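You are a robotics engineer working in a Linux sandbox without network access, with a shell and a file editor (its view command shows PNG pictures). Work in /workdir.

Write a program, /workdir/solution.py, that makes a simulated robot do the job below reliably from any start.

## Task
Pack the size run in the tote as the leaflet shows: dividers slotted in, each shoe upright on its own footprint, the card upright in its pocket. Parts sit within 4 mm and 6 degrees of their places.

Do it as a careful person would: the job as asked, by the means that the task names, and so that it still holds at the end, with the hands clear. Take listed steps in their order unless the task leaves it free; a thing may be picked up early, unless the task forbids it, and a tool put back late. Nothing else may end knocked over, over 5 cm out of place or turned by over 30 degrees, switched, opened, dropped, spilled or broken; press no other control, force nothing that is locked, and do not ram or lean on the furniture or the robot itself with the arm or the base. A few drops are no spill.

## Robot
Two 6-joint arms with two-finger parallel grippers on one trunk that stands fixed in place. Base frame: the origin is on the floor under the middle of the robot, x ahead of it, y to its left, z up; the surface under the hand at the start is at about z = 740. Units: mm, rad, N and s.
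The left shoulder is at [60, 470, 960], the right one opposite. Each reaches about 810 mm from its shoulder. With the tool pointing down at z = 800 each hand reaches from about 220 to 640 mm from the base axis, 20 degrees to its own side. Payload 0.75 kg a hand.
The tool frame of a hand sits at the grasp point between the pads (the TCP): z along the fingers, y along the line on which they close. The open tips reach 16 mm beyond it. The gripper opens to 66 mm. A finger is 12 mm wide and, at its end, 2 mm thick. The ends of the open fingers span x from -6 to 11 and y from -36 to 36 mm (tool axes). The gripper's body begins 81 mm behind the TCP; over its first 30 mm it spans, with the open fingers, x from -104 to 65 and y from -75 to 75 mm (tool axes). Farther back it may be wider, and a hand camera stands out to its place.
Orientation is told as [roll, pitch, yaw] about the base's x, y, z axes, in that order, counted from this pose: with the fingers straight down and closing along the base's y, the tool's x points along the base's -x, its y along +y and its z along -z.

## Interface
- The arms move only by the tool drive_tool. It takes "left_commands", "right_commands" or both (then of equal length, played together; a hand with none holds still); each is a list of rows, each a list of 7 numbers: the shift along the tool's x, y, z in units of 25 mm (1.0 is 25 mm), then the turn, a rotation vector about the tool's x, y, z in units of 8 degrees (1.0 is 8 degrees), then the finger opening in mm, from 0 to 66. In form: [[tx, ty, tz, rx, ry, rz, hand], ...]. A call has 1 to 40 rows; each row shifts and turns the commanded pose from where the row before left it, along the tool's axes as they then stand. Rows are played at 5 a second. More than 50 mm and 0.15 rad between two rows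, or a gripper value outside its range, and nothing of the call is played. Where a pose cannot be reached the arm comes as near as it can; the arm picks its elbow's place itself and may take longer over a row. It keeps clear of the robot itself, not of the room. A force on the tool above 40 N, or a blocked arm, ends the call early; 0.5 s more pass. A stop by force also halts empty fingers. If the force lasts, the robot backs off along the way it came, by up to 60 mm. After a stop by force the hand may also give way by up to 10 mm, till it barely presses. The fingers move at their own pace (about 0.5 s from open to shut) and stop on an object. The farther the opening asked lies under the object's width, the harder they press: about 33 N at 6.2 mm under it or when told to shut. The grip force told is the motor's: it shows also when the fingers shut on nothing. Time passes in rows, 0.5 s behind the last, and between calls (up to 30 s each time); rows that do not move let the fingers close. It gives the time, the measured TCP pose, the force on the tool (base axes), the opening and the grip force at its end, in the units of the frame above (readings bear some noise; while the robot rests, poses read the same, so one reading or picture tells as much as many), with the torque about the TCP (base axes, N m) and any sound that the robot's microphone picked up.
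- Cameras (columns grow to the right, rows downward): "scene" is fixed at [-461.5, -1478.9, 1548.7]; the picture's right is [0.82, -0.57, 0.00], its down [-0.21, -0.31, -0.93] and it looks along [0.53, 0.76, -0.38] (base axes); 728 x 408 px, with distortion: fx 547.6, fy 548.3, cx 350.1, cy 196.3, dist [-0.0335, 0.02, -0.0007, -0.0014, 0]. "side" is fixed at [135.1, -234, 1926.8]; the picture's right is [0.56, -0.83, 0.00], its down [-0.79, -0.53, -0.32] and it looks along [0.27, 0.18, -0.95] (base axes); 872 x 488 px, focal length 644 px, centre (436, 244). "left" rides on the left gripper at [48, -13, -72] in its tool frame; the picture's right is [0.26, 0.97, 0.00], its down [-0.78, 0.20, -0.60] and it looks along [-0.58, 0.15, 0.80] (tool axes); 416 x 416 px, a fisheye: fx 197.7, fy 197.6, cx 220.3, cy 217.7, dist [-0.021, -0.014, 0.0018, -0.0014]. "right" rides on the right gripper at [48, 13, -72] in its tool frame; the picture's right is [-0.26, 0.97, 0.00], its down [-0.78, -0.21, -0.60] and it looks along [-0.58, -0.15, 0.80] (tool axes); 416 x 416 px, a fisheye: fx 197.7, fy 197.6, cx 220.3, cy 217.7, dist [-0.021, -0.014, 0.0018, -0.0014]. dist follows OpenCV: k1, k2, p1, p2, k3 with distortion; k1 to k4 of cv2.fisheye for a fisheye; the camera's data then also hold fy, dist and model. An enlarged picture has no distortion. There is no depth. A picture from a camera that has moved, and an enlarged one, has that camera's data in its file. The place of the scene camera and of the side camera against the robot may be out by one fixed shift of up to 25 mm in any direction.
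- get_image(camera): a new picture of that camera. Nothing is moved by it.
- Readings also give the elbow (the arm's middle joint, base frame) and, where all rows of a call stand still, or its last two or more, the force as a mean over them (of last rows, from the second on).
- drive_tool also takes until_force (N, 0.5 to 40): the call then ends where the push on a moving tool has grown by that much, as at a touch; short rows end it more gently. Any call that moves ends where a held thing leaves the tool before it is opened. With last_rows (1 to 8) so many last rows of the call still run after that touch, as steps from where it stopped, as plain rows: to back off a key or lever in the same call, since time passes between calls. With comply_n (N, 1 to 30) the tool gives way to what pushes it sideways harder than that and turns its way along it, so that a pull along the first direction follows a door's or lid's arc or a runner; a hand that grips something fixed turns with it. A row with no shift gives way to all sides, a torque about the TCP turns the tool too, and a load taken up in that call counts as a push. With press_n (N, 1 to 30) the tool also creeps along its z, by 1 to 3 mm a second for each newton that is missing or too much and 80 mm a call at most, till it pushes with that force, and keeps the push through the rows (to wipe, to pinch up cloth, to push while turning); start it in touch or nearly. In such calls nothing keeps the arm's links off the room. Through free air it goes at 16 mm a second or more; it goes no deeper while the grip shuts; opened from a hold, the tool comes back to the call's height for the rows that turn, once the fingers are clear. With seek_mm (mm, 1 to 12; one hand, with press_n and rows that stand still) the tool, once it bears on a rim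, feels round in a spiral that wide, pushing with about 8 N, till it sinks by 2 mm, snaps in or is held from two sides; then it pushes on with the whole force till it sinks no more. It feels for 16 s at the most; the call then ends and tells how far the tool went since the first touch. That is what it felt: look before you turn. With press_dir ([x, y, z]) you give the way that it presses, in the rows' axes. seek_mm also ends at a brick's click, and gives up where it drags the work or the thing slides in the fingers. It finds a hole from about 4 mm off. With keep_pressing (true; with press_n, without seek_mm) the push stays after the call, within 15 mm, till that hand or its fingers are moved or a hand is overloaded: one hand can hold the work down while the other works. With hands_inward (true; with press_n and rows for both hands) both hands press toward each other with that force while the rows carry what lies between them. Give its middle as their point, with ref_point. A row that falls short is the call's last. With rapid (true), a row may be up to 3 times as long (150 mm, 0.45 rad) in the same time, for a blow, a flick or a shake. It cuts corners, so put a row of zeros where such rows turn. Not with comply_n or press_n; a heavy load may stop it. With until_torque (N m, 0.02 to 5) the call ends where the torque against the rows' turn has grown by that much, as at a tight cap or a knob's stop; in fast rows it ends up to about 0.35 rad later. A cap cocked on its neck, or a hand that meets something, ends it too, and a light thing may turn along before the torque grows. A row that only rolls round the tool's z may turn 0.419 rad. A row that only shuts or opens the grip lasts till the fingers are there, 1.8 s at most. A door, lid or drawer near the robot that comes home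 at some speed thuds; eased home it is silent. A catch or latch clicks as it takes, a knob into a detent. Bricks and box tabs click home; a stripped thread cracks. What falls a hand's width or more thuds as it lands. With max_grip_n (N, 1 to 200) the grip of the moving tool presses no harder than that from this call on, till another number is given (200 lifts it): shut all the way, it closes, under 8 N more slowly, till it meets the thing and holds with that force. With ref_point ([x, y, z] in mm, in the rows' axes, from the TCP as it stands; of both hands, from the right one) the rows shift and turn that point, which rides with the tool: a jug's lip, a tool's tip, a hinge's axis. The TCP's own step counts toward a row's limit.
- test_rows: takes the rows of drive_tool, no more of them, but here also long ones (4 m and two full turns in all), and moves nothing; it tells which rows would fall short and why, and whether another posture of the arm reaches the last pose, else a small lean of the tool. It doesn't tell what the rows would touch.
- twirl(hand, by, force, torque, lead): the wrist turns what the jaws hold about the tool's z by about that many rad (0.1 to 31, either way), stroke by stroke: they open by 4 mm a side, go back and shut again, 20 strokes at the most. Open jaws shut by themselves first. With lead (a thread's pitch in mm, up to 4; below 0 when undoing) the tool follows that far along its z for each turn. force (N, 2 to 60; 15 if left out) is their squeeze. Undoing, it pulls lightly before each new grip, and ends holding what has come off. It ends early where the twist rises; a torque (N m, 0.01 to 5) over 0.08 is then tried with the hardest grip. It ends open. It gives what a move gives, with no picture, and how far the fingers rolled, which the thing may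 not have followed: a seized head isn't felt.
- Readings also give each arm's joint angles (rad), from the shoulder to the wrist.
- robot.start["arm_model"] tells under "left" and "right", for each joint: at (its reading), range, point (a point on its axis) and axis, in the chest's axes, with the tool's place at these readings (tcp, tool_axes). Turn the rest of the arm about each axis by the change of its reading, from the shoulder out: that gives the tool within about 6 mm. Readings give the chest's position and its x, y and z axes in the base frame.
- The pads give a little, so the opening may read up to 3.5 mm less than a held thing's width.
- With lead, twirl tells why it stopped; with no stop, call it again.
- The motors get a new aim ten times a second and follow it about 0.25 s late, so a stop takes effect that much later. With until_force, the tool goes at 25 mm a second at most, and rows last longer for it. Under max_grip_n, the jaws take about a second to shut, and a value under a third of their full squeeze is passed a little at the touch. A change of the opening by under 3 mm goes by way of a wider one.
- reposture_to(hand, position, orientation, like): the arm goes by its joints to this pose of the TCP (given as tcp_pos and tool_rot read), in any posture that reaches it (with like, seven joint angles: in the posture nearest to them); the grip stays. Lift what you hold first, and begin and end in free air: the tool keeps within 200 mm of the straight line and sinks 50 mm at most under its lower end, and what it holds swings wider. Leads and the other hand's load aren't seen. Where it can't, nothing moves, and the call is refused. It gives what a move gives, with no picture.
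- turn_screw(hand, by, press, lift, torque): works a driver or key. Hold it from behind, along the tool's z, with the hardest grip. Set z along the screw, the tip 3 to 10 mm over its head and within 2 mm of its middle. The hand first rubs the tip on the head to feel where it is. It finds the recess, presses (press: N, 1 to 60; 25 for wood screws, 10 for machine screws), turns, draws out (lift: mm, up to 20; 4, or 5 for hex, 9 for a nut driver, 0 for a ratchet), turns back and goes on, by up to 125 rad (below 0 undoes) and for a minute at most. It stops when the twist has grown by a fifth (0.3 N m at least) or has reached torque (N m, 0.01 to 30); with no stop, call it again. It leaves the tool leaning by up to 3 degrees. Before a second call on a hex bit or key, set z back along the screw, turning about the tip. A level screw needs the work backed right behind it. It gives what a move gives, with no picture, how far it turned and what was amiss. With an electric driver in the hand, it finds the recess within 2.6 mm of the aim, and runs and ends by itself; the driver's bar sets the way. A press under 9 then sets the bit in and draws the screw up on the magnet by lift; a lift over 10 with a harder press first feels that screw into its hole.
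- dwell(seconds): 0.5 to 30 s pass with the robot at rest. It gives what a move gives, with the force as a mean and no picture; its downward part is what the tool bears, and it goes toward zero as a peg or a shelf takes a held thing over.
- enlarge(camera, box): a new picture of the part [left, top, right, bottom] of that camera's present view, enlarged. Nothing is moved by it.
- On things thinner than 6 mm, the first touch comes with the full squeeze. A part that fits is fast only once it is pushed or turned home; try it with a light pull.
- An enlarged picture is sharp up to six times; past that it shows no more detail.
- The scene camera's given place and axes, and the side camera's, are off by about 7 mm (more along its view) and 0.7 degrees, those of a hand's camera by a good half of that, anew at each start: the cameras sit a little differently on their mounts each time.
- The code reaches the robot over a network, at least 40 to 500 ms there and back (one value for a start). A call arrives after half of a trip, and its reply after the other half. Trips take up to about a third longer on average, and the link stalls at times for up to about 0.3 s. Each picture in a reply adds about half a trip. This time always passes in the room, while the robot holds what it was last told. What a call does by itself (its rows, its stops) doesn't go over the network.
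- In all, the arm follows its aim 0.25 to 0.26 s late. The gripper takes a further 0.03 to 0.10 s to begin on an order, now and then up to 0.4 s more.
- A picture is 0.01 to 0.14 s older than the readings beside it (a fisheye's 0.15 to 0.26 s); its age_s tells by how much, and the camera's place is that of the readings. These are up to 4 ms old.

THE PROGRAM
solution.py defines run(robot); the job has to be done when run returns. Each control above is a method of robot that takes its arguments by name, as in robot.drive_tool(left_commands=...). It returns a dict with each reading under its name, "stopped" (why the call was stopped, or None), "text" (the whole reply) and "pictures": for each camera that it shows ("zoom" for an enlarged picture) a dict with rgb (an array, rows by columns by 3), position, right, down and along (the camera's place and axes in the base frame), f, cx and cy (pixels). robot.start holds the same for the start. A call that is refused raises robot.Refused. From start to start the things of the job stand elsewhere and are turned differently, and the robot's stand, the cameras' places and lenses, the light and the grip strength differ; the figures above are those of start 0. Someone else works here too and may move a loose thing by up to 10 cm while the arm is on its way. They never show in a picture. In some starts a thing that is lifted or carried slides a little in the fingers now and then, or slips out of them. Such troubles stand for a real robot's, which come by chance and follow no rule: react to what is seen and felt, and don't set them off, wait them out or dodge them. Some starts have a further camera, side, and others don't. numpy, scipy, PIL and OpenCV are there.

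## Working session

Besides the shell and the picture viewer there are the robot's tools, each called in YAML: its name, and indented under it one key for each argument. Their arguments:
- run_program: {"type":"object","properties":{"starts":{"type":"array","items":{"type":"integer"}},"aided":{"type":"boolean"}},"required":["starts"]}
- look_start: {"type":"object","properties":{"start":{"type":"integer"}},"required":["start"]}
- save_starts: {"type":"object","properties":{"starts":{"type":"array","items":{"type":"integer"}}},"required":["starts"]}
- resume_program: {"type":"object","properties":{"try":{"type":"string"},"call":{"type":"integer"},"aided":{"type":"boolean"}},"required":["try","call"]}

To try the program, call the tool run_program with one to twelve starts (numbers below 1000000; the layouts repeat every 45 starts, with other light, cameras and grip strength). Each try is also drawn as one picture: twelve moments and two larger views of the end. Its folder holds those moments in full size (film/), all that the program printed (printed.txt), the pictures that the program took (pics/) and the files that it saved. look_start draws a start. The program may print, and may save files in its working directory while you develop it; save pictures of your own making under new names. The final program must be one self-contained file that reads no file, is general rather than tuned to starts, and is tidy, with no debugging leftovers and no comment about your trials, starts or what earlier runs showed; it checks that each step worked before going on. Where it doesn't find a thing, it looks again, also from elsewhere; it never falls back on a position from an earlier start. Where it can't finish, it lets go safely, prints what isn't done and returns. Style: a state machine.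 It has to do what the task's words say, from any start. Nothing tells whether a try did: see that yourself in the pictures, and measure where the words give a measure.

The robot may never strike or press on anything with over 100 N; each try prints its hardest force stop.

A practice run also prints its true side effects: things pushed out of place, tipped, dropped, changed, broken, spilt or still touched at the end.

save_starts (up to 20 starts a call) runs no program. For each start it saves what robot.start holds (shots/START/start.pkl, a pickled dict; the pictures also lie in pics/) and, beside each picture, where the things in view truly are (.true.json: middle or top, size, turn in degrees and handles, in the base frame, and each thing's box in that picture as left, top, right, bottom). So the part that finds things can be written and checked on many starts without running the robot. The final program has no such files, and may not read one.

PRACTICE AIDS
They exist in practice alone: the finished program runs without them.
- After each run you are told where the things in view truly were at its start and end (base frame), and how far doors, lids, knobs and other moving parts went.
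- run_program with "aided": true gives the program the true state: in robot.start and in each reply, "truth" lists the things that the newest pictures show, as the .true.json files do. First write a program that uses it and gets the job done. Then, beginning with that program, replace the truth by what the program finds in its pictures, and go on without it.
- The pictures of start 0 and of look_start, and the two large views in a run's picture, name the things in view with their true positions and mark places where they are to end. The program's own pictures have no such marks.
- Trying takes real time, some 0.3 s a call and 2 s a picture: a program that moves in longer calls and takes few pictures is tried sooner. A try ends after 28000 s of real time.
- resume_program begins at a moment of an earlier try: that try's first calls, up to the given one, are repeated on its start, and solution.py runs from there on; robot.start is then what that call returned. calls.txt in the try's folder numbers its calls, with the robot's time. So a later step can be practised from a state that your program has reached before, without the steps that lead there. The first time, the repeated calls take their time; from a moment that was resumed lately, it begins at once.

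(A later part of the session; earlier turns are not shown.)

```bash
cd /workdir && cat dev/src/40_vision.py
```

```text
# ---------------------------------------------------------------- pictures

# Per material: its tint, and how much each part of the tint varies.
TINTS, TINT_SPREADS = np.hsplit(np.float32([
    [0.52, 0.22, 1.00, 0.16, 0.10, 0.12],
    [0.19, -1.15, 1.00, 0.10, 0.28, 0.12],
    [-0.65, -0.30, 0.96, 0.22, 0.12, 0.12],
    [1.10, -0.08, 1.00, 0.22, 0.12, 0.12],
    [0.35, -0.44, 0.90, 0.08, 0.11, 0.12],
    [-0.08, 0.14, 0.92, 0.05, 0.06, 0.09],
    [0.14, 0.07, 1.05, 0.05, 0.05, 0.07],
    [0.00, 0.00, 0.68, 0.12, 0.12, 0.08],
    [0.03, -0.03, 1.04, 0.045, 0.055, 0.09],
    [0.12, -0.17, 0.98, 0.06, 0.07, 0.10]]), 2)
ON_TABLE = spread((10, 10, 1.5), (0.7, 0.7, 6))     # how far a standing thing may be from where it is expected


def tint(rgb):
    """log(R/G), log(B/G) and, with a small weight, the log of the brightness."""
    logs = np.log(np.maximum(rgb, 0) + 6)
    return np.stack([logs[..., 0] - logs[..., 1], logs[..., 2] - logs[..., 1], 0.2 * logs.max(-1)], -1)


def grey_balance(rgb):
    """Channel gains that make the palest parts of a picture neutral."""
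    pixels = cv2.GaussianBlur(rgb.astype(np.float32), (0, 0), 1.5).reshape(-1, 3)
    pixels = pixels[pixels.max(1) < 250]
    pale = np.median(pixels[pixels.min(1) >= np.percentile(pixels.min(1), 92)], 0) + 1
    return pale[1] / pale * np.float32([1.02, 1, 0.98])


class View:
    """A picture, its lens and the pose of its camera."""

    def __init__(self, picture, pose, gains):
        self.pose, self.gains = pose, gains
        self.f = picture["f"]
        self.focal = np.array([self.f, picture.get("fy", self.f)])
        self.centre = np.array([picture["cx"], picture["cy"]]) - 0.5
        self.fisheye = picture["dist"] if picture.get("model") == "fisheye" else None
        self.rgb = picture["rgb"].astype(np.float32) * np.float32(gains)
        self.size = np.array(self.rgb.shape[1::-1])
        self.covers = []

    def shares(self):
        """Per pixel, how likely each material is, in a frame of zeros."""
        tints = tint(cv2.GaussianBlur(self.rgb, (0, 0), 0.7))
        distance = (((tints[:, :, None] - TINTS) / TINT_SPREADS) ** 2).sum(-1)
        odds = (1 + distance / 12) ** -7.5 / TINT_SPREADS.prod(1) ** 0.5
        return np.pad(odds / odds.sum(-1, keepdims=True), ((1, 1), (1, 1), (0, 0)))

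    def pixels(self, rays):
        """Where rays, given in the camera's axes, meet the picture."""
        if self.fisheye is None:
            scale = 1 / np.maximum(rays[..., 2], 1e-6)
        else:
            across = np.hypot(rays[..., 0], rays[..., 1]) + 1e-9
            angle = np.minimum(np.arctan2(across, rays[..., 2]), 1.3)
            scale = angle * np.polyval(np.r_[self.fisheye[::-1], 1].astype(angle.dtype), angle ** 2) / across
        return rays[..., :2] * scale[..., None] * self.focal + self.centre

    def shows(self, rays):
        pixels = self.pixels(rays)
        inside = ((pixels > 1) & (pixels < self.size - 2)).all(-1)
        return inside & (unit(rays)[..., 2] > np.cos(61 * DEG))

    def share(self, rays, materials):
        """How surely the picture has these materials along these rays."""
        pixels = np.clip(np.rint(self.pixels(rays)) + 1, 0, self.size + 1).astype(int)
        return self.shares[pixels[..., 1], pixels[..., 0], materials]

    def colours(self, rays):
        pixels = np.clip(self.pixels(rays), -1, 9999).astype(np.float32)
        return cv2.remap(self.rgb, pixels[..., 0], pixels[..., 1], cv2.INTER_CUBIC)

    def local(self, body):
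        return apply(inverse(self.pose) @ body.pose, body.mesh.points)

    def cast(self, rays, bodies):
        """Per unit ray: the distance, the material and the index of the first body met."""
        depth = np.full(len(rays), np.inf)
        material, owner = np.full(len(rays), ANY), np.full(len(rays), -1)
        for index, body in enumerate(bodies):
            points = self.local(body)
            middle = unit(unit(points).mean(0))
            width = (unit(points) @ middle).min()
            near = np.flatnonzero(rays @ middle >= (width if width > 0 else -1))
            a, b, c = points[body.mesh.faces.T]
            normals = np.cross(b - a, c - a)
            height = (normals * a).sum(1)
            front = np.flatnonzero(height < -1e-9)
            if not len(near) or not len(front):
                continue
            inside = np.ones((len(near), len(front)), bool)
            for p, q in ((a, b), (b, c), (c, a)):
                inside &= rays[near] @ np.cross(p[front], q[front]).T <= 0
            ray, face = np.nonzero(inside)
            ray, face = near[ray], front[face]
            far = height[face] / (rays[ray] * normals[face]).sum(1)
            order = np.argsort(-far)
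            order = order[far[order] < depth[ray[order]]]
            ray = ray[order]
            depth[ray], material[ray], owner[ray] = far[order], body.mesh.materials[face[order]], index
        return depth, material, owner

    def outline(self, body, others):
        """Points on the visible borders between the body's materials and what lies beside them.

        Returns the points and the directions across the border, in the camera's axes, and the
        materials behind and ahead of it; the one behind is the more distinctive.
        """
        mesh, points = body.mesh, self.local(body)
        a, b, c = points[mesh.faces.T]
        front = (np.cross(b - a, c - a) * a).sum(1) < 0
        one, two = mesh.sides.T
        painted = front[one] & (mesh.materials[one] != mesh.materials[two])
        start, end = points[mesh.edges[(front[one] != front[two]) | painted].T]
        counts = np.ceil(np.linalg.norm(unit(start) - unit(end), axis=1) * self.f / 4).astype(int)
        edge = np.repeat(np.arange(len(counts)), counts)
        part = ((np.arange(len(edge)) - (np.cumsum(counts) - counts)[edge] + 0.5) / counts[edge])[:, None]
        start, end = start[edge], end[edge]
        first = (1 - part) / np.linalg.norm(start, axis=1, keepdims=True)
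        second = part / np.linalg.norm(end, axis=1, keepdims=True)
        points, across = (first * start + second * end) / (first + second), unit(np.cross(start, end))
        keep = self.shows(points)
        points, across = points[keep], across[keep]

        probes = unit(points)[:, None] + across[:, None] * np.array([-2.5, -0.3, 0.3, 2.5])[:, None] / self.f
        bodies = [body] + [other for other in others if other is not body]
        depth, material, owner = (x.reshape(-1, 4) for x in self.cast(unit(probes.reshape(-1, 3)), bodies))
        distance = np.linalg.norm(points, axis=1)
        keep = (material[:, 0] == material[:, 1]) & (material[:, 2] == material[:, 3])
        keep &= (material[:, 1] != material[:, 2]) & (owner[:, 1:3] == 0).any(1)
        keep &= depth[:, 1:3].max(1) > distance - 1
        keep &= ((owner[:, 1:3] == 0) | (depth[:, 1:3] > distance[:, None] - 1)).all(1)
        keep &= self.shows(probes).all(1) & (material.min(1) < BEIGE) & (material.max(1) < VAGUE)
        covered = self.cast(unit(probes[:, ::3].reshape(-1, 3)), self.covers)[0].reshape(-1, 2).min(1)
        keep &= covered > distance
        flip = np.where(material[:, 1] < material[:, 2], 1, -1)[:, None]
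        return points[keep], (across * flip)[keep], material[keep, 1:3].min(1), material[keep, 1:3].max(1)

    def find_borders(self, points, across, behind, ahead, reach):
        """How far along across, in pixels, one material gives way to the other, and whether it does."""
        steps = np.arange(-reach - 2.75, reach + 3, 0.5)
        tints = tint(self.colours(unit(points)[:, None] + across[:, None] * steps[:, None] / self.f))
        total = np.pad(np.cumsum(tints, 1), ((0, 0), (1, 0), (0, 0)))
        before, after = (total[:, 6:-6] - total[:, :-12]) / 6, (total[:, 12:] - total[:, 6:-6]) / 6
        base = TINTS[np.minimum(ahead, BEIGE)][:, None]
        contrast = np.linalg.norm(TINTS[behind][:, None] - base, axis=-1)
        direction = unit(TINTS[behind][:, None] - base)
        along = ((before - base) * direction).sum(-1)
        astray = np.linalg.norm(before - base - along[..., None] * direction, axis=-1)
        drop = ((before - after) * direction).sum(-1) / contrast * np.clip(along / contrast / 0.4, 0, 1)
        drop /= 1 + (astray / (0.13 + 0.2 * np.abs(along))) ** 4
        places = steps[5:-6] + 0.25
        best = (np.tanh(drop) * (1 - 0.3 * (places / reach) ** 2)).argmax(1)
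        offset, found = places[best], drop[np.arange(len(best)), best] > 0.22

        steps = np.arange(-4, 4.1, 0.5)
        rays = unit(points)[:, None] + across[:, None] * (offset[:, None] + steps)[..., None] / self.f
        colours = self.colours(rays)
        change = unit(colours[:, 12:15].mean(1) - colours[:, 2:5].mean(1))
        slope = np.maximum(((colours[:, 2:] - colours[:, :-2]) * change[:, None]).sum(-1), 1e-3)
        centre = np.zeros(len(best))
        for width in (1.6, 1.2, 1.2):
            weight = slope ** 2 * np.exp(-0.5 * ((steps[1:-1] - centre[:, None]) / width) ** 2)
            centre = weight @ steps[1:-1] / weight.sum(1)
        return offset + centre, found & self.shows(rays).all(1)

    def floor_balance(self, tote):
        """The channel gains that give the tote's floor its proper tint beside the footprints."""
        points, across, behind, ahead = self.outline(tote, [])
        found = self.find_borders(points, across, behind, ahead, 3)[1] & (behind <= RED)
        seen = np.median(tint(self.colours((unit(points) + across * 4 / self.f)[None]))[0, found], 0)
        red, blue, _ = np.exp(1.06 * (TINTS[BLUE] - seen))
        return self.gains * np.array([red, 1, blue])


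class Fit:
    """Moves a rigid group of bodies till their borders lie on those in the views.

    The pose is that of the first body. sigma tells how well it is known beforehand, along the
    axes of pivot; reaches are the search widths in pixels of a hand camera, pass by pass.
    """

    def __init__(self, views, group, others, sigma, reaches=(8, 4, 2, 1.5), pivot=None):
        self.pivot = group[0].pose if pivot is None else pivot
        self.vector, self.prior = np.zeros(6), np.diag(1 / sigma ** 2)
        others = [other for other in others if not any(other is body for body in group)]
        for reach in reaches:
            copies = [Body(body.mesh, self.motion @ body.pose) for body in group]
            self.expected = 0
            marks = [self.measure(view, body, copies + others, reach) for view in views for body in copies]
            self.solve(*(np.concatenate(column) for column in zip(*marks)))
        self.pose = self.motion @ group[0].pose
        self.quality = self.matched / max(self.expected, 1)
        self.sigma = np.sqrt(np.diag(np.linalg.inv(self.information + self.prior)))

    @property
    def motion(self):
        return self.pivot @ from_vector(self.vector) @ inverse(self.pivot)

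    def measure(self, view, body, scene, reach):
        """Border points in the pivot's frame, each with the plane on which it was seen."""
        points, across, behind, ahead = view.outline(body, scene)
        self.expected += len(points)
        reach = np.ceil(reach * max(1.0, view.f / 200))
        if len(points):
            offset, found = view.find_borders(points, across, behind, ahead, reach)
            points, across = points[found], (across - unit(points) * offset[:, None] / view.f)[found]
        normals = across @ view.pose[:3, :3].T * view.f / np.linalg.norm(points, axis=1, keepdims=True)
        points = apply(inverse(self.motion @ self.pivot) @ view.pose, points)
        return (points, normals, normals @ view.pose[:3, 3], np.full(len(points), reach),
                np.full(len(points), max(1.0, view.f / 200) ** 0.5))

    def solve(self, points, normals, heights, reach, noise):
        crowding = 1 + len(points) / 60
        for softness in (1.0, 0.5, 0.35, 0.25, 0.25, 0.25):
            pose = self.pivot @ from_vector(self.vector)
            miss = (apply(pose, points) * normals).sum(1) - heights
            slope = np.c_[normals @ self.pivot[:3, :3], np.cross(points, normals @ pose[:3, :3])]
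            weight = 1 / (1 + (miss / (softness * reach)) ** 2) ** 2 / (0.3 * noise) ** 2 / crowding
            self.information = slope.T @ (slope * weight[:, None])
            pull = slope.T @ (miss * weight) + self.prior @ self.vector
            self.vector = self.vector - np.linalg.solve(self.information + self.prior, pull)
        self.matched = int((np.abs(miss) < 1.2 * noise).sum())
        self.closeness = np.exp(-0.5 * (miss / (0.5 * noise)) ** 2).sum() / max(self.expected, 1)


def likeness(view, group, others, offsets):
    """How well the colours in the view suit the group when it is shifted by each of the offsets."""
    corners = np.vstack([view.local(body) for body in group])
    middle = unit(unit(corners).mean(0))
    axes = np.linalg.svd(unit(corners) - np.outer(unit(corners) @ middle, middle), full_matrices=False)[2][:2]
    angles = np.arctan2(corners @ axes.T, (corners @ middle)[:, None])
    margin = 0.12 * np.ptp(angles, axis=0).max()
    spans = np.tan(np.clip(np.linspace(angles.min(0) - margin, angles.max(0) + margin, 22), -1.3, 1.3))
    rays = unit(middle + np.array(list(itertools.product(*spans.T))) @ axes)
    depth, material, owner = view.cast(rays, group + others)
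    own = (owner >= 0) & (owner < len(group)) & (material < ANY)
    if not own.any():
        return np.zeros(len(offsets))
    main = material[own].min()
    keep = own | ((material != main) & (material != VAGUE))
    points = (rays * np.where(own, depth, np.median(depth[own]))[:, None])[keep]
    points = (points + (offsets @ view.pose[:3, :3])[:, None]).astype(np.float32)
    shares = view.share(points, np.where(own, material, main)[keep])
    return shares @ np.where(own, 1, -1)[keep] / own.sum()


def moved(group, pose):
    """Copies of the bodies, moved together so that the first has this pose."""
    return [Body(body.mesh, pose @ inverse(group[0].pose) @ body.pose) for body in group]


def search(views, group, others, poses, width, count=3, steps=11):
    """Slides the group about each of the poses, by up to width, and returns the likeliest places."""
    line = np.linspace(-width, width, steps)
    offsets = np.array(list(itertools.product(line, line, [0])))
    results = []
    for pose in poses:
        scores = sum(likeness(view, moved(group, pose), others, offsets) for view in views)
        results.append((scores.max(), shift(*offsets[scores.argmax()]) @ pose))
    return [pose for _, pose in sorted(results, key=lambda result: -result[0])[:count]]


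def unexplained(views, material, known, blur):
    """Spots over the table where the material shows though no known body accounts for it, best first."""
    grid = np.stack(np.meshgrid(np.arange(-320, 330, 8.0), np.arange(-760, 730, 8.0), 30.0), -1)[:, :, 0]
    total, count = np.zeros(grid.shape[:2]), np.zeros(grid.shape[:2])
    for view in views:
        rays = unit(apply(inverse(view.pose), grid))
        open_to_view = view.shows(rays)
        open_to_view[open_to_view] = view.cast(rays[open_to_view], view.covers)[2] < 0
        shown = open_to_view & (view.share(rays, material) > 0.5)
        shown[shown] = view.cast(rays[shown], known)[1] != material
        weight = open_to_view * (rays @ view.pose[2, :3]) ** 4
        total, count = total + shown * weight, count + weight
    score = cv2.GaussianBlur(total / (count + 0.1), (0, 0), blur / 8)
    peaks = (score == cv2.dilate(score, np.ones((9, 9)))) & (score > 0.12)
    return grid[peaks][np.argsort(-score[peaks])] * (1, 1, 0)


def best_views(views, spot, count):
    """The views that show most of the space over this spot, and most steeply."""
    def worth(view):
        rays = unit(apply(inverse(view.pose), spot + list(itertools.product((-60, 0, 60), (-60, 0, 60), [30]))))
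        return (view.shows(rays) & (view.cast(rays, view.covers)[2] < 0)) @ (rays @ view.pose[2, :3]) ** 2
    return sorted(filter(worth, views), key=worth, reverse=True)[:count]


def find(views, group, known, material, attitudes):
    """Searches the table for the group, with its first body in one of these attitudes. Returns a Fit or None."""
    size = np.ptp(np.vstack([body.points for body in group]), axis=0).max()
    for spot in unexplained(views, material, known, size / 9)[:4]:
        near = best_views(views, spot, 2)
        poses = [shift(*spot) @ turn_z(yaw * DEG) @ attitude for yaw in range(0, 360, 15) for attitude in attitudes]
        fits = []
        for pose in search(near[:1], group, known, poses, 45, 3):
            turned = [shift(*pose[:3, 3]) @ turn_z(yaw * DEG) @ frame(pose[:3, :3]) for yaw in (-5, 0, 5)]
            start = moved(group, search(near, group, known, turned, 12, 1, 7)[0])
            fits.append(Fit(near[:1], start, known, ON_TABLE, (6, 4, 2.5, 1.5), shift(*pose[:3, 3])))
        fit = max(fits, key=lambda fit: fit.closeness)
        LOG('find', material, spot, [(round(f.quality, 2), round(float(f.closeness), 2)) for f in fits], fit.matched, fit.pose[:3, 3], round(heading(fit.pose) / DEG, 1), views=near, bodies=moved(group, fit.pose), others=known)
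        if fit.quality > 0.6 and fit.matched > 25:
            return fit
    return None
```

```bash
cd /workdir && cat dev/src/50_arm.py dev/src/60_bench.py
```

```text
# ---------------------------------------------------------------- an arm

UPPER_ARM, UPPER_BEND, FOREARM, WRIST = 305.85, 0.1959, 300.0, 199.8
REACH, SPARE = 603.0, 6.0                   # of the wrist from the shoulder; what plans leave for corrections
JOINT_LIMITS = np.array([(-2.9, -1.7, 0.3, -2.9, 0.25, -2.95), (2.9, 1.15, 2.95, 2.9, 2.1, 2.95)])
SLACK = np.array([0.08, 0.6, 0.32, 0.14, 0.14, 0.14]) * DEG     # by which friction holds a joint back
OPEN = 66.0


def links(joints):
    """The poses of the elbow, the wrist and the tool, from the shoulder."""
    elbow = turn_z(joints[0]) @ turn_y(joints[1] + UPPER_BEND) @ shift(z=UPPER_ARM) @ turn_y(joints[2] - UPPER_BEND)
    wrist = elbow @ shift(z=FOREARM) @ turn_z(joints[3]) @ turn_y(joints[4])
    return elbow, wrist, wrist @ turn_z(joints[5]) @ shift(z=WRIST)


def joints_for(tools):
    """The joint angles that bring the tool nearest to poses from the shoulder, and what reach it lacks."""
    x, y, z = np.moveaxis(tools[..., :3, 3] - WRIST * tools[..., :3, 2], -1, 0)
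    distance = np.sqrt(x * x + y * y + z * z)
    bend = np.arccos((np.clip(distance, 50, REACH) ** 2 - UPPER_ARM ** 2 - FOREARM ** 2) / (2 * UPPER_ARM * FOREARM))
    waist = np.arctan2(y, x)
    upper = np.arccos(z / distance) - np.arctan2(FOREARM * np.sin(bend), UPPER_ARM + FOREARM * np.cos(bend))
    c, s, cf, sf = (f(angle)[..., None] for angle in (waist, upper + bend) for f in (np.cos, np.sin))
    x, y, z = np.moveaxis(tools[..., :3, :3], -2, 0)
    x, y = c * x + s * y, c * y - s * x
    x, z = cf * x - sf * z, sf * x + cf * z
    joints = [waist, upper - UPPER_BEND, bend + UPPER_BEND, np.arctan2(y[..., 2], x[..., 2]),
              np.arccos(np.clip(z[..., 2], -1, 1)), np.arctan2(z[..., 1], -z[..., 0])]
    return np.stack(joints, -1), distance - REACH


def steps_between(path):
    """The shift and turn, in the tool's axes, from each set of joint angles to the next."""
    poses = [links(joints)[2] for joints in path]
    return np.array([to_vector(inverse(a) @ b) for a, b in zip(poses, poses[1:])])


def camera_pose(picture):
    axes = np.array([picture["right"], picture["down"], picture["along"]]).T
    return frame(Rotation.from_matrix(axes).as_matrix(), picture["position"])


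class Arm:
    """One arm with its camera. Its joints and poses are the true ones, as far as it is calibrated."""

    # How far the shoulder, the joints' zeros and the camera's mount may be from where they are told.
    DOUBT = np.r_[spread((60, 60, 20), (1, 1, 10)), np.full(6, 3 * DEG), spread(6, 0.7)]

    def __init__(self, robot, side, pair, floor):
        self.robot, self.side, self.sign = robot, side, 1 if side == "left" else -1
        self.pair = pair
        self.told_shoulder = shift(60, 470 * self.sign, 960)
        self.rough_shoulder = floor @ self.told_shoulder
        self.errors, self.sightings = np.zeros(18), []
        self.note(robot.start)
        self.aim, self.slack, self.opening = self.readings, np.zeros(6), OPEN
        picture = robot.start["pictures"][side]
        self.told_mount = inverse(self.told_shoulder @ links(self.readings)[2]) @ camera_pose(picture)
        self.lens = View(picture, np.eye(4), 1)
        self.balances = []
        self.load = self.hold = None

    # where it is

    def note(self, reply):
        turned = [self.sign * -1, 1, 1, self.sign * -1, 1, self.sign * -1]
        self.readings = np.array(reply[self.side + "_joint angles"])[[0, 1, 3, 4, 5, 6]] * turned
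        self.gap, self.force = reply[self.side + "_finger_gap"], np.array(reply[self.side + "_ft_force"])

    @property
    def shoulder(self):
        return self.rough_shoulder @ from_vector(self.errors[:6])

    @property
    def joints(self):
        return self.readings + self.errors[6:12]

    @property
    def mount(self):
        return self.told_mount @ from_vector(self.errors[12:])

    @property
    def tool(self):
        return self.shoulder @ links(self.joints)[2]

    def nearest(self, tool):
        return joints_for(inverse(self.shoulder) @ tool)[0]

    def allows(self, joints):
        readings = joints - self.errors[6:12]
        return ((readings > JOINT_LIMITS[0]) & (readings < JOINT_LIMITS[1])).all(-1)

    def reaches(self, tools):
        joints, lack = joints_for(inverse(self.shoulder) @ tools)
        return (lack < -SPARE) & self.allows(joints)

    def limbs(self, joints=None, gap=None):
        """The arm as bodies, the two fingers first."""
        joints, gap = self.joints if joints is None else joints, self.gap if gap is None else gap
        shoulder = self.shoulder
        elbow, _, tool = (shoulder @ pose for pose in links(joints))
        return [Body(FINGER, tool @ shift(y=gap / 2)), Body(OTHER_FINGER, tool @ shift(y=-gap / 2)),
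                Body(PALM, tool), Body(FOREARM_MESH, elbow),
                Body(UPPER_ARM_MESH, shoulder @ turn_z(joints[0]) @ turn_y(joints[1]))]

    def carried(self, joints=None):
        """What the hand holds, as a list of bodies."""
        tool = self.shoulder @ links(self.joints if joints is None else joints)[2]
        return [Body(self.load.mesh, tool @ self.hold)] if self.load else []

    def calibrate(self):
        """Fits the errors to the sightings of the tote; returns by how many sigmas each is missed."""
        def misses(errors):
            shoulder, mount = self.rough_shoulder @ from_vector(errors[:6]), self.told_mount @ from_vector(errors[12:])
            return np.concatenate([
                weight @ to_vector(inverse(camera) @ shoulder @ links(readings + errors[6:12])[2] @ mount)
                for readings, camera, weight in self.sightings] + [errors / self.DOUBT])

        result = least_squares(misses, self.errors, x_scale=self.DOUBT, max_nfev=4)
        self.errors = result.x
        return np.linalg.norm(result.fun[:-18].reshape(-1, 6), axis=1)

    # moving

    def follow(self, path, opening=None, pace=40, rest=0, **options):
        """Goes through these joint angles, by pace mm a row at most. Returns why it stopped, or None."""
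        self.opening = self.opening if opening is None else opening
        aims, slacks, joints = [self.aim], [self.slack], self.joints
        for goal in path:
            slack = np.clip(slacks[-1] + 2 * (goal - joints), -SLACK, SLACK)
            aim = aims[-1] + goal - joints + slack - slacks[-1]
            steps = steps_between(np.linspace(aims[-1], aim, 9)).reshape(-1, 2, 3)
            count = int(8 * (np.linalg.norm(steps, axis=2) / (pace, pace / 330)).max()) + 1
            aims += list(np.linspace(aims[-1], aim, count + 1)[1:])
            slacks, joints = slacks + [slack] * count, goal
        aims, slacks = aims + aims[-1:] * rest, slacks + slacks[-1:] * rest
        for first in range(0, len(aims) - 1, 40):
            batch = np.array(aims[first:first + 41])
            rows = [row + [float(self.opening)] for row in (steps_between(batch) / spread(25, 8)).tolist()]
            reply = self.robot.drive_tool(**{self.side + "_commands": rows}, **options)
            for arm in self.pair:
                arm.note(reply)
            self.aim, self.slack = batch[-1], slacks[first + len(rows)]
            if "on the row's line" in reply["text"]:
                line = np.linspace(batch[:-1], batch[1:], 20).reshape(-1, 6)
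                places = np.array([links(aim)[2][:3, 3] for aim in line])
                self.aim = line[np.linalg.norm(places - links(self.readings)[2][:3, 3], axis=1).argmin()]
            elif reply["stopped"] or "the commanded pose" in reply["text"]:
                self.aim = self.readings
            if reply["stopped"]:
                return reply["stopped"]
        return None

    def slide(self, *tools, **options):
        """Goes from pose to pose in straight lines."""
        path = []
        for start, end in zip((self.tool,) + tools, tools):
            step = to_vector(inverse(start) @ end)
            count = int(np.linalg.norm(step / spread(12, 6))) + 1
            path += [self.nearest(start @ from_vector(step * part / count)) for part in range(1, count + 1)]
        return self.follow(path, **options)

    def grip(self, opening):
        self.follow([], min(opening, OPEN), rest=2)

    def stray(self, tool):
        """How far the load, or else the fingertips, are aside from where this pose would put them."""
        points = apply(self.hold, self.load.mesh.points) if self.load else [(0, -25, 12), (0, 25, 12)]
        return np.linalg.norm((apply(self.tool, points) - apply(tool, points))[:, :2], axis=1).max()

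    def settle(self, tool, tolerance):
        """Corrects the pose till it is within the tolerance. It does not rise, which would undo that."""
        for _ in range(6):
            LOG('    settle', round(self.stray(tool), 1), round(self.tool[2, 3] - tool[2, 3], 1))
            if self.stray(tool) < tolerance:
                return
            self.slide(shift(z=np.clip(self.tool[2, 3] - tool[2, 3], -2.5, 0)) @ tool)

    def lower(self, tool, force=9):
        """Goes down to the pose unless it meets something; returns by how much it stayed above it."""
        for _ in range(3):
            if not self.slide(tool, until_force=force):
                break
            height = self.tool[2, 3]
            self.slide(shift(z=max(height - 3 - tool[2, 3], 0)) @ tool)
            if self.tool[2, 3] > height - 1.5:
                break
        LOG('    lower', round(self.stray(tool), 1), round(self.tool[2, 3] - tool[2, 3], 1), 'z', round(self.tool[2, 3], 1), self.force, self.gap)
        return self.tool[2, 3] - tool[2, 3]

    def rise(self, height):
        """Goes straight up till the hand and its load are at least this high."""
        for _ in range(3):
            lack = height - min(body.points[:, 2].min() for body in self.limbs()[:3] + self.carried())
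            if lack > 0:
                self.slide(shift(z=lack + 5) @ self.tool, pace=20)

    # looking

    def look(self, points=None):
        """A view from the hand's camera, enlarged to these points if that gains anything."""
        pose = self.tool @ self.mount
        region = None
        if points is not None:
            pixels = self.lens.pixels(apply(inverse(pose), points))
            middle, half = (pixels.min(0) + pixels.max(0)) / 2, np.ptp(pixels, axis=0).max() / 2 + 6
            if np.linalg.norm(np.abs(middle - self.lens.centre) + half) < 0.95 * self.lens.f:
                region = np.r_[middle - half, middle + half].round().tolist()
        if region:
            picture = self.robot.enlarge(camera=self.side, box=region)["pictures"]["zoom"]
        else:
            picture = self.robot.get_image(camera=self.side)["pictures"][self.side]
        return View(picture, pose, np.median(self.balances, 0) if self.balances else grey_balance(picture["rgb"]))


# ---------------------------------------------------------------- the bench: room to move, and looking

DOWN = np.diag([-1.0, 1.0, -1.0, 1.0])      # the tool, pointing down and closing along y
UP = np.array([0.0, 0.0, 1.0])
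CRUISE = 88.0                               # over all that stands on the table
LEAFLET = box(245, 480, -280, 170, 0, 280, ANY)
BACK_WALL = box(430, 600, -1000, 1000, 0, 900, ANY)
TRUNK = box(-300, 125, -1250, 310, -220, -120, ANY)     # from the left shoulder
SIGHT = unit(np.array([0.0, -0.3, 1.0]))    # the middle of what the fingers leave free of a picture
ATTITUDES = np.array([turn_z(yaw * DEG) @ turn_y(pitch * DEG) @ turn_x(roll * DEG) @ DOWN
                      for yaw in range(0, 360, 15) for pitch in (-40, -25, -10, 5, 20) for roll in (-25, 0, 25)])


class Trouble(Exception):
    """A step did not work."""


class Relief:
    """The height of the bodies over each spot of the table, widened by a margin."""

    PITCH, CORNER = 2.0, np.array([-700.0, -1000.0])

    def __init__(self, bodies, margin):
        self.heights = np.zeros((1000, 650), np.float32)
        triangles = np.vstack([body.points[body.mesh.faces] for body in bodies])
        triangles = triangles[np.argsort(triangles[:, :, 2].max(1))]
        for corners, top in zip(self.cells(triangles), triangles[:, :, 2].max(1)):
            cv2.fillConvexPoly(self.heights, corners, float(top))
        width = 2 * round(margin / self.PITCH) + 1
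        self.heights = cv2.dilate(self.heights, cv2.getStructuringElement(cv2.MORPH_ELLIPSE, (width, width)))

    def cells(self, points):
        return np.rint((points[..., :2] - self.CORNER) / self.PITCH).astype(np.int32)

    def under(self, points):
        cells = np.clip(self.cells(points), 0, (649, 999))
        return self.heights[cells[..., 1], cells[..., 0]]

    def clearance(self, points):
        return (points[..., 2] - self.under(points)).min(-1)


class Bench:
    """The arms and the things, in the frame of the tote as it was first seen; the table is at z = 0."""

    def __init__(self, robot):
        self.robot = robot
        self.arms = []
        self.arms += [Arm(robot, side, self.arms, shift(-470, 0, -TABLE)) for side in ("left", "right")]
        self.tote = Body(TOTE, np.eye(4))
        self.things = [self.tote]

    def other(self, arm):
        return self.arms[arm is self.arms[0]]

    def standing(self, *but):
        """The things whose place is known and that no hand holds."""
        but = but + tuple(arm.load for arm in self.arms)
        return [thing for thing in self.things if thing.pose is not None and thing not in but]

    def in_tote(self, pose):
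        return (np.abs((inverse(self.tote.pose) @ pose)[:2, 3]) < (HALF_LENGTH + 8, HALF_WIDTH)).all()

    def surroundings(self):
        return [Body(LEAFLET, np.eye(4)), Body(BACK_WALL, np.eye(4)), Body(TRUNK, self.arms[0].shoulder)]

    def airspace(self, arm, drops):
        """A test of whether the arm and its load are clear of everything at given joint angles.

        The other arm counts where it is when it has gone down by each of the drops.
        """
        relief, other = Relief(self.standing() + self.surroundings(), 10), self.other(arm)
        points = cloud(other.limbs() + other.carried(), 15)
        neighbour = cKDTree(np.vstack([points - UP * drop for drop in drops]))

        def free(joints):
            points = cloud(arm.limbs(joints, OPEN)[:4] + arm.carried(joints), 15)
            return (arm.allows(joints) and points[:, 2].min() > CRUISE - 6 and relief.clearance(points) > 5
                    and neighbour.query(points, distance_upper_bound=22)[0].min() > 22)
        return free

    def route(self, arm, goal, free):
        """Joint angles that lead through free air to the goal, or None."""
        def leg(a, b):
            return all(free(joints) for joints in np.linspace(a, b, int(np.abs(b - a).sum() / 0.12) + 3)[1:-1])

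        start = arm.joints
        if leg(start, goal):
            return [goal]
        for rise, fold in itertools.product((0.12, 0.3, 0.55), (0, 0.3, 0.6)):
            tuck = np.array([0, -rise - 0.6 * fold, fold, 0, rise - 0.4 * fold, 0])
            for via in ([(start + goal) / 2 + tuck], [start + tuck, goal + tuck]):
                path = [start] + via + [goal]
                if all(map(free, via)) and all(map(leg, path, path[1:])):
                    return path[1:]
        return None

    def travel(self, arm, goals, opening=None, drops=(0,)):
        """Takes the arm to the first of these joint angles to which the way is free; returns its index."""
        free, tries = self.airspace(arm, drops), 0
        for index, goal in enumerate(goals):
            if tries < 8 and free(goal):
                path, tries = self.route(arm, goal, free), tries + 1
                if path:
                    if arm.follow(path, opening, pace=30 if arm.load else 47, rest=1):
                        raise Trouble(f"the {arm.side} arm was stopped on its way")
                    return index
        raise Trouble(f"the {arm.side} arm finds no free way")

    def park(self, arm):
        """Draws the arm back, out of the other arm's way."""
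        if arm.sign * (arm.shoulder[1, 3] - arm.tool[1, 3]) > 130:
            self.travel(arm, [np.array([waist * arm.sign, -0.2, 1.9, 0, 1.4, arm.joints[5] * 0.7])
                              for waist in (-0.1, 0.3, 0.7)])

    def viewpoints(self, arm, target, distances):
        """Joint angles from which the arm's camera sees the target, and the directions to the camera."""
        tools = np.repeat(ATTITUDES, len(distances), 0)
        cameras = tools @ arm.mount
        directions = -cameras[:, :3, :3] @ SIGHT
        tools[:, :3, 3] = target + directions * np.tile(distances, len(ATTITUDES))[:, None] - cameras[:, :3, 3]
        good = arm.reaches(tools) & (tools[:, 2, 3] > CRUISE + 25)
        return arm.nearest(tools[good]), directions[good]

    def face(self, arm, target, direction, distances):
        """Moves the arm so that it looks at the target, as nearly from this direction as it can."""
        joints, directions = self.viewpoints(arm, target, distances)
        cost = np.linalg.norm(directions - unit(direction), axis=1) + 0.04 * np.abs(joints - arm.joints).sum(1)
        self.travel(arm, joints[np.argsort(cost)], OPEN, (0, 45, 90) if self.other(arm).load else (0,))

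    def look(self, arm, points=None):
        view = arm.look(points)
        view.covers = arm.limbs()[:2] + self.other(arm).limbs()
        return view

    def anchor(self, view, others):
        """Corrects the view's pose by what it shows of the tote."""
        fit = Fit([view], [self.tote], others, spread(1.5, 0.25), (4, 2, 1.2), view.pose)
        LOG('    anchor', round(fit.quality, 2), fit.matched, fit.vector / spread(1, 1))
        if fit.quality > 0.5:
            view.pose = inverse(fit.motion) @ view.pose
            view.covers = moved(view.covers, inverse(fit.motion) @ view.covers[0].pose)

    # calibration

    def sight_tote(self, arm, width, turns):
        """Finds the tote within width of where it is expected, and learns from that about the arm."""
        view = self.look(arm)
        poses = search([view], [self.tote], [], [turn_z(turn * DEG) for turn in turns], width, 2, 2 * width // 16 + 1)
        fits = [Fit([view], [Body(TOTE, pose)], [], spread(20, 5), (14, 9, 5, 3, 2, 1.5)) for pose in poses]
        fit = max(fits, key=lambda fit: fit.quality)
        LOG('sight', arm.side, round(fit.quality, 2), fit.matched, to_vector(fit.pose) / spread(1, 1), view=view, bodies=[Body(TOTE, fit.pose)])
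        if fit.quality < 0.5 or fit.matched < 100:
            return False
        if not arm.sightings:
            arm.rough_shoulder = inverse(shift(*fit.pose[:2, 3]) @ turn_z(heading(fit.pose))) @ arm.rough_shoulder
        view.pose = inverse(fit.pose) @ view.pose
        fit = Fit([view], [self.tote], [], spread(20, 5), (1.5,), view.pose)
        doubt = np.linalg.inv(fit.information + fit.prior) + np.diag(spread(0.4, 0.08) ** 2)
        arm.sightings.append((arm.readings, inverse(fit.motion) @ view.pose, np.linalg.cholesky(np.linalg.inv(doubt)).T))
        arm.balances.append(view.floor_balance(self.tote))
        misses = arm.calibrate()
        LOG('  misses', misses, arm.errors / np.r_[spread(1, 1), [DEG] * 6, spread(1, 1)], arm.balances[-1]) if len(misses) > 9 else None
        return True

    def calibrate(self, arm):
        """Looks at the tote in very different postures and fits the arm's errors to what it sees."""
        self.park(self.other(arm))
        for x, y in ((0, 0), (-60, 100), (-60, -100), (60, 0)):
            self.face(arm, np.array([x, y, 0]), np.array([-0.4, 0.4 * arm.sign, 1]), [430])
            if self.sight_tote(arm, 240, range(-24, 25, 8)):
                break
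        else:
            raise Trouble("the tote is not to be found")
        joints, directions = self.viewpoints(arm, np.array([-20, 20 * arm.sign, 0]), [250, 350, 450])
        joints = joints[directions[:, 2] > 0.62]
        for _ in range(16):
            if len(arm.sightings) == 10:
                return
            seen = np.array([sighting[0] for sighting in arm.sightings] + [arm.readings])
            novelty = np.linalg.norm((joints[:, None] - seen) * (3, 2, 2, 1.5, 1.5, 0.7), axis=2).min(1)
            self.travel(arm, joints[np.argsort(-novelty)])
            self.sight_tote(arm, *((64, (-6, 0, 6)) if len(arm.sightings) < 4 else (0, (0,))))
        raise Trouble(f"the {arm.side} camera does not see the tote well enough")
```

```bash
cd /workdir && cat dev/src/70_plan.py
```

```text
# ---------------------------------------------------------------- planning

FINGERTIPS = shift(-3, 0, -12)              # the tool, from the point where the pads meet a thing
BACK_OFF = shift(z=-55)                     # of a hand from a board that the other one holds
LEG_COST = 2.5                              # of one more regrasp, against the costs of awkward grasps


def grasp_table(spots, pitches, rolls, flips):
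    """Poses of the tool in a part's frame and their costs, cheapest first; each choice comes with its cost."""
    table = sorted((sum(cost for _, cost in choice), [value for value, _ in choice])
                   for choice in itertools.product(spots, pitches, rolls, flips))[:700]
    poses = [shift(*spot) @ turn_y(-pitch * DEG) @ turn_x(roll * DEG) @ DOWN @ turn_z(flip * DEG) @ FINGERTIPS
             for _, (spot, pitch, roll, flip) in table]
    return np.array(poses), np.array([cost for cost, _ in table])


@functools.lru_cache(maxsize=None)
def hand_cloud(gap):
    fingers = [Body(FINGER, shift(y=gap / 2)), Body(OTHER_FINGER, shift(y=-gap / 2))]
    tips = cloud(fingers, 3)
    return np.vstack([tips[tips[:, 2] > -25], cloud(fingers + [Body(PALM, np.eye(4))], 25)])


class Part(Body):
    """A thing to be packed. Its place is given in the tote; width is what the fingers close on."""

    def __init__(self, name, mesh, material, place, width):
        super().__init__(mesh)
        self.name, self.material, self.place, self.width = name, material, place, width
        self.stand = None
        self.packed, self.troubles = False, 0


class Board(Part):
    """A divider or the card; it fits either way round."""

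    turns = (np.eye(4), turn_z(np.pi))

    def __init__(self, name, mesh, material, place, depth):
        super().__init__(name, mesh, material, place, np.ptp(mesh.points[:, 1]))
        self.half = mesh.points[:, 0].max()
        offsets = [x for x in (0, 14, 26, 45, 70, 100) if x < self.half and (x or mesh is not LONG_DIVIDER)]
        self.grasps, self.costs = grasp_table(
            [((x, 0, BOARD_HEIGHT - depth), (x / 60) ** 2) for x in {*offsets, *(-x for x in offsets)}],
            [(pitch, (pitch / 40) ** 2) for pitch in range(-60, 61, 10)], [(0, 0)], [(0, 0), (180, 0)])

    def opening(self, in_tote):
        return 24.0


class Shoe(Part):
    turns = (np.eye(4),)

    def __init__(self, index):
        colour, scale = index // 2, SHOE_SCALES[index // 2]
        name = f"{('left', 'right')[index % 2]} {('pink', 'yellow', 'green', 'red')[colour]} shoe"
        super().__init__(name, SHOES[index], colour, cell(index), 48 * scale)
        self.grasps, self.costs = grasp_table(
            [((x * scale, 0, top * scale - depth), cost)
             for x, top, depth, cost in ((-20, 62, 13, 0), (-20, 62, 9, 0.6), (-33, 58, 9, 1.8))],
            [(pitch, (pitch / (30 if pitch > 0 else 18)) ** 2) for pitch in range(-20, 56, 5)],
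            [(roll, (roll / 7) ** 2) for roll in range(-12, 13, 4)], [(0, 0), (180, 0.45)])

    def opening(self, in_tote):
        return self.width + 8 if in_tote else OPEN


class Leg:
    """One arm takes a part by a grasp and brings it to a goal; with a taker, to the other hand."""

    def __init__(self, arm, grasp, goal, taker=None):
        self.arm, self.grasp, self.goal, self.taker = arm, grasp, goal, taker


class Planner:
    """Finds the cheapest way for a part from where it is to its place, among these obstacles."""

    def __init__(self, bench, part, obstacles):
        self.bench, self.part, self.obstacles = bench, part, obstacles
        self.relief = Relief(obstacles + bench.surroundings(), 0)
        self.goals = [bench.tote.pose @ part.place @ turn for turn in part.turns]

    def reachable(self, poses):
        """Per arm, pose and grasp: whether the arm can hold the part there and lift it."""
        tools = np.array(poses)[:, None] @ self.part.grasps
        lifted = tools + shift(z=CRUISE + 4) - np.eye(4)
        return np.array([arm.reaches(tools) & arm.reaches(lifted) for arm in self.bench.arms])

    def roomy(self, pose):
        """Per grasp: whether there is room for the hand with the part at this pose."""
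        inside = self.bench.in_tote(pose)
        points = hand_cloud(self.part.width if inside else self.part.opening(False) + 4)
        tools = pose @ self.part.grasps
        return self.relief.clearance(points @ tools[:, :3, :3].transpose(0, 2, 1) + tools[:, None, :3, 3]) > 0

    def free_spots(self):
        """Poses on the table and in empty cells at which a shoe can be put down for a regrasp."""
        tote, relief = self.bench.tote.pose, Relief(self.obstacles, 14)
        table = [tote @ shift(x, y * side) @ turn_z(yaw * DEG) for x in range(-135, 130, 35)
                 for y in (215, 235, 260, 310, 370) for side in (1, -1) for yaw in range(0, 360, 30)]
        table = [pose for pose in table if not relief.under(apply(pose, self.part.mesh.points)).any()]
        cells = [tote @ cell(index) for index in range(8)]
        return table + [pose for pose in cells if self.relief.under(apply(pose, SHOES[0].points)).max() < 2 * FLOOR]

    def by_relays(self, spots, ends=None):
        """The cost and the legs of the best way via these spots; ends are other goals, each with its cost."""
        ends = [(goal, 0.0) for goal in self.goals] if ends is None else ends
        poses = [self.part.pose] + spots + [pose for pose, _ in ends]
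        usable, checked = self.reachable(poses), set()
        while True:
            remaining = np.r_[np.full(1 + len(spots), np.inf), [cost for _, cost in ends]]
            for _ in range(3):
                onward = np.where(usable, remaining[:, None], np.inf)
                onward[:, 0] = np.inf
                total = np.where(usable, (onward.min(1) + self.part.costs + LEG_COST)[:, None], np.inf)
                remaining[:1 + len(spots)] = total.min((0, 2))[:1 + len(spots)]
            if remaining[0] == np.inf:
                return np.inf, []
            stops, legs = [0], []
            while stops[-1] <= len(spots):
                arm, grasp = divmod(total[:, stops[-1]].argmin(), len(self.part.costs))
                stops.append(onward[arm, :, grasp].argmin())
                legs.append(Leg(self.bench.arms[arm], self.part.grasps[grasp], poses[stops[-1]]))
            if checked.issuperset(stops):
                return remaining[0], legs
            for stop in set(stops) - checked:
                usable[:, stop] &= self.roomy(poses[stop])
            checked.update(stops)

    def by_hand_over(self, limit):
        """The cost and the leg of the best way through the air from hand to hand, if it is under the limit."""
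        part, arms = self.part, self.bench.arms
        poses = [part.pose] + self.goals
        usable = self.reachable(poses) & np.array([self.roomy(pose) for pose in poses])
        ways = sorted((part.costs[first] + part.costs[second] + 1.5 * LEG_COST, giver, first, second, goal)
                      for giver, first in np.argwhere(usable[:, 0])
                      for goal, second in np.argwhere(usable[1 - giver, 1:]))
        hand = hand_cloud(part.opening(False))
        tree = cKDTree(hand)
        for cost, giver, first, second, goal in itertools.takewhile(lambda way: way[0] < limit, ways):
            between = inverse(part.grasps[first]) @ part.grasps[second]
            if tree.query(apply(between, hand), distance_upper_bound=20)[0].min() > 20:
                taker = Leg(arms[1 - giver], part.grasps[second], self.goals[goal])
                meeting = self.meeting(arms[giver], part.grasps[first], taker)
                if meeting is not None:
                    return cost, [Leg(arms[giver], part.grasps[first], meeting, taker)]
        return np.inf, []

    def meeting(self, giver, grasp, taker):
        """A pose in the air at which both hands can hold the part, or None."""
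        middle = sum(arm.shoulder[:3, 3] for arm in self.bench.arms) / 2
        relief = Relief(self.obstacles + self.bench.surroundings(), 14)
        found = []
        for x, y, z, yaw in itertools.product((300, 380), (0, -70, 70), (130, 190), range(0, 360, 30)):
            pose = shift(middle[0] + x, middle[1] + y, z) @ turn_z(yaw * DEG)
            holds = [(giver, pose @ grasp), (taker.arm, pose @ taker.grasp)]
            if all(arm.reaches(np.array([tool, tool @ BACK_OFF])).all() for arm, tool in holds):
                joints = np.array([arm.nearest(tool) for arm, tool in holds])
                found.append((((joints - (0, 0, 1.5, 0, 1.2, 0)) ** 2 @ (1, 1, 1, 1, 1, 0.3)).sum(), pose, joints))
        for _, pose, joints in sorted(found, key=lambda entry: entry[0])[:12]:
            one, two = (cloud(arm.limbs(angles)[2:4], 15) for arm, angles in zip((giver, taker.arm), joints))
            if cKDTree(one).query(two)[0].min() > 24 and relief.clearance(np.vstack([one, two])) > 20:
                return pose
        return None

    def best(self):
        cost, legs = self.by_relays([])
        if isinstance(self.part, Board):
            return min((cost, legs), self.by_hand_over(cost), key=lambda way: way[0])
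        return (cost, legs) if cost < 2 * LEG_COST else self.by_relays(self.free_spots())
```

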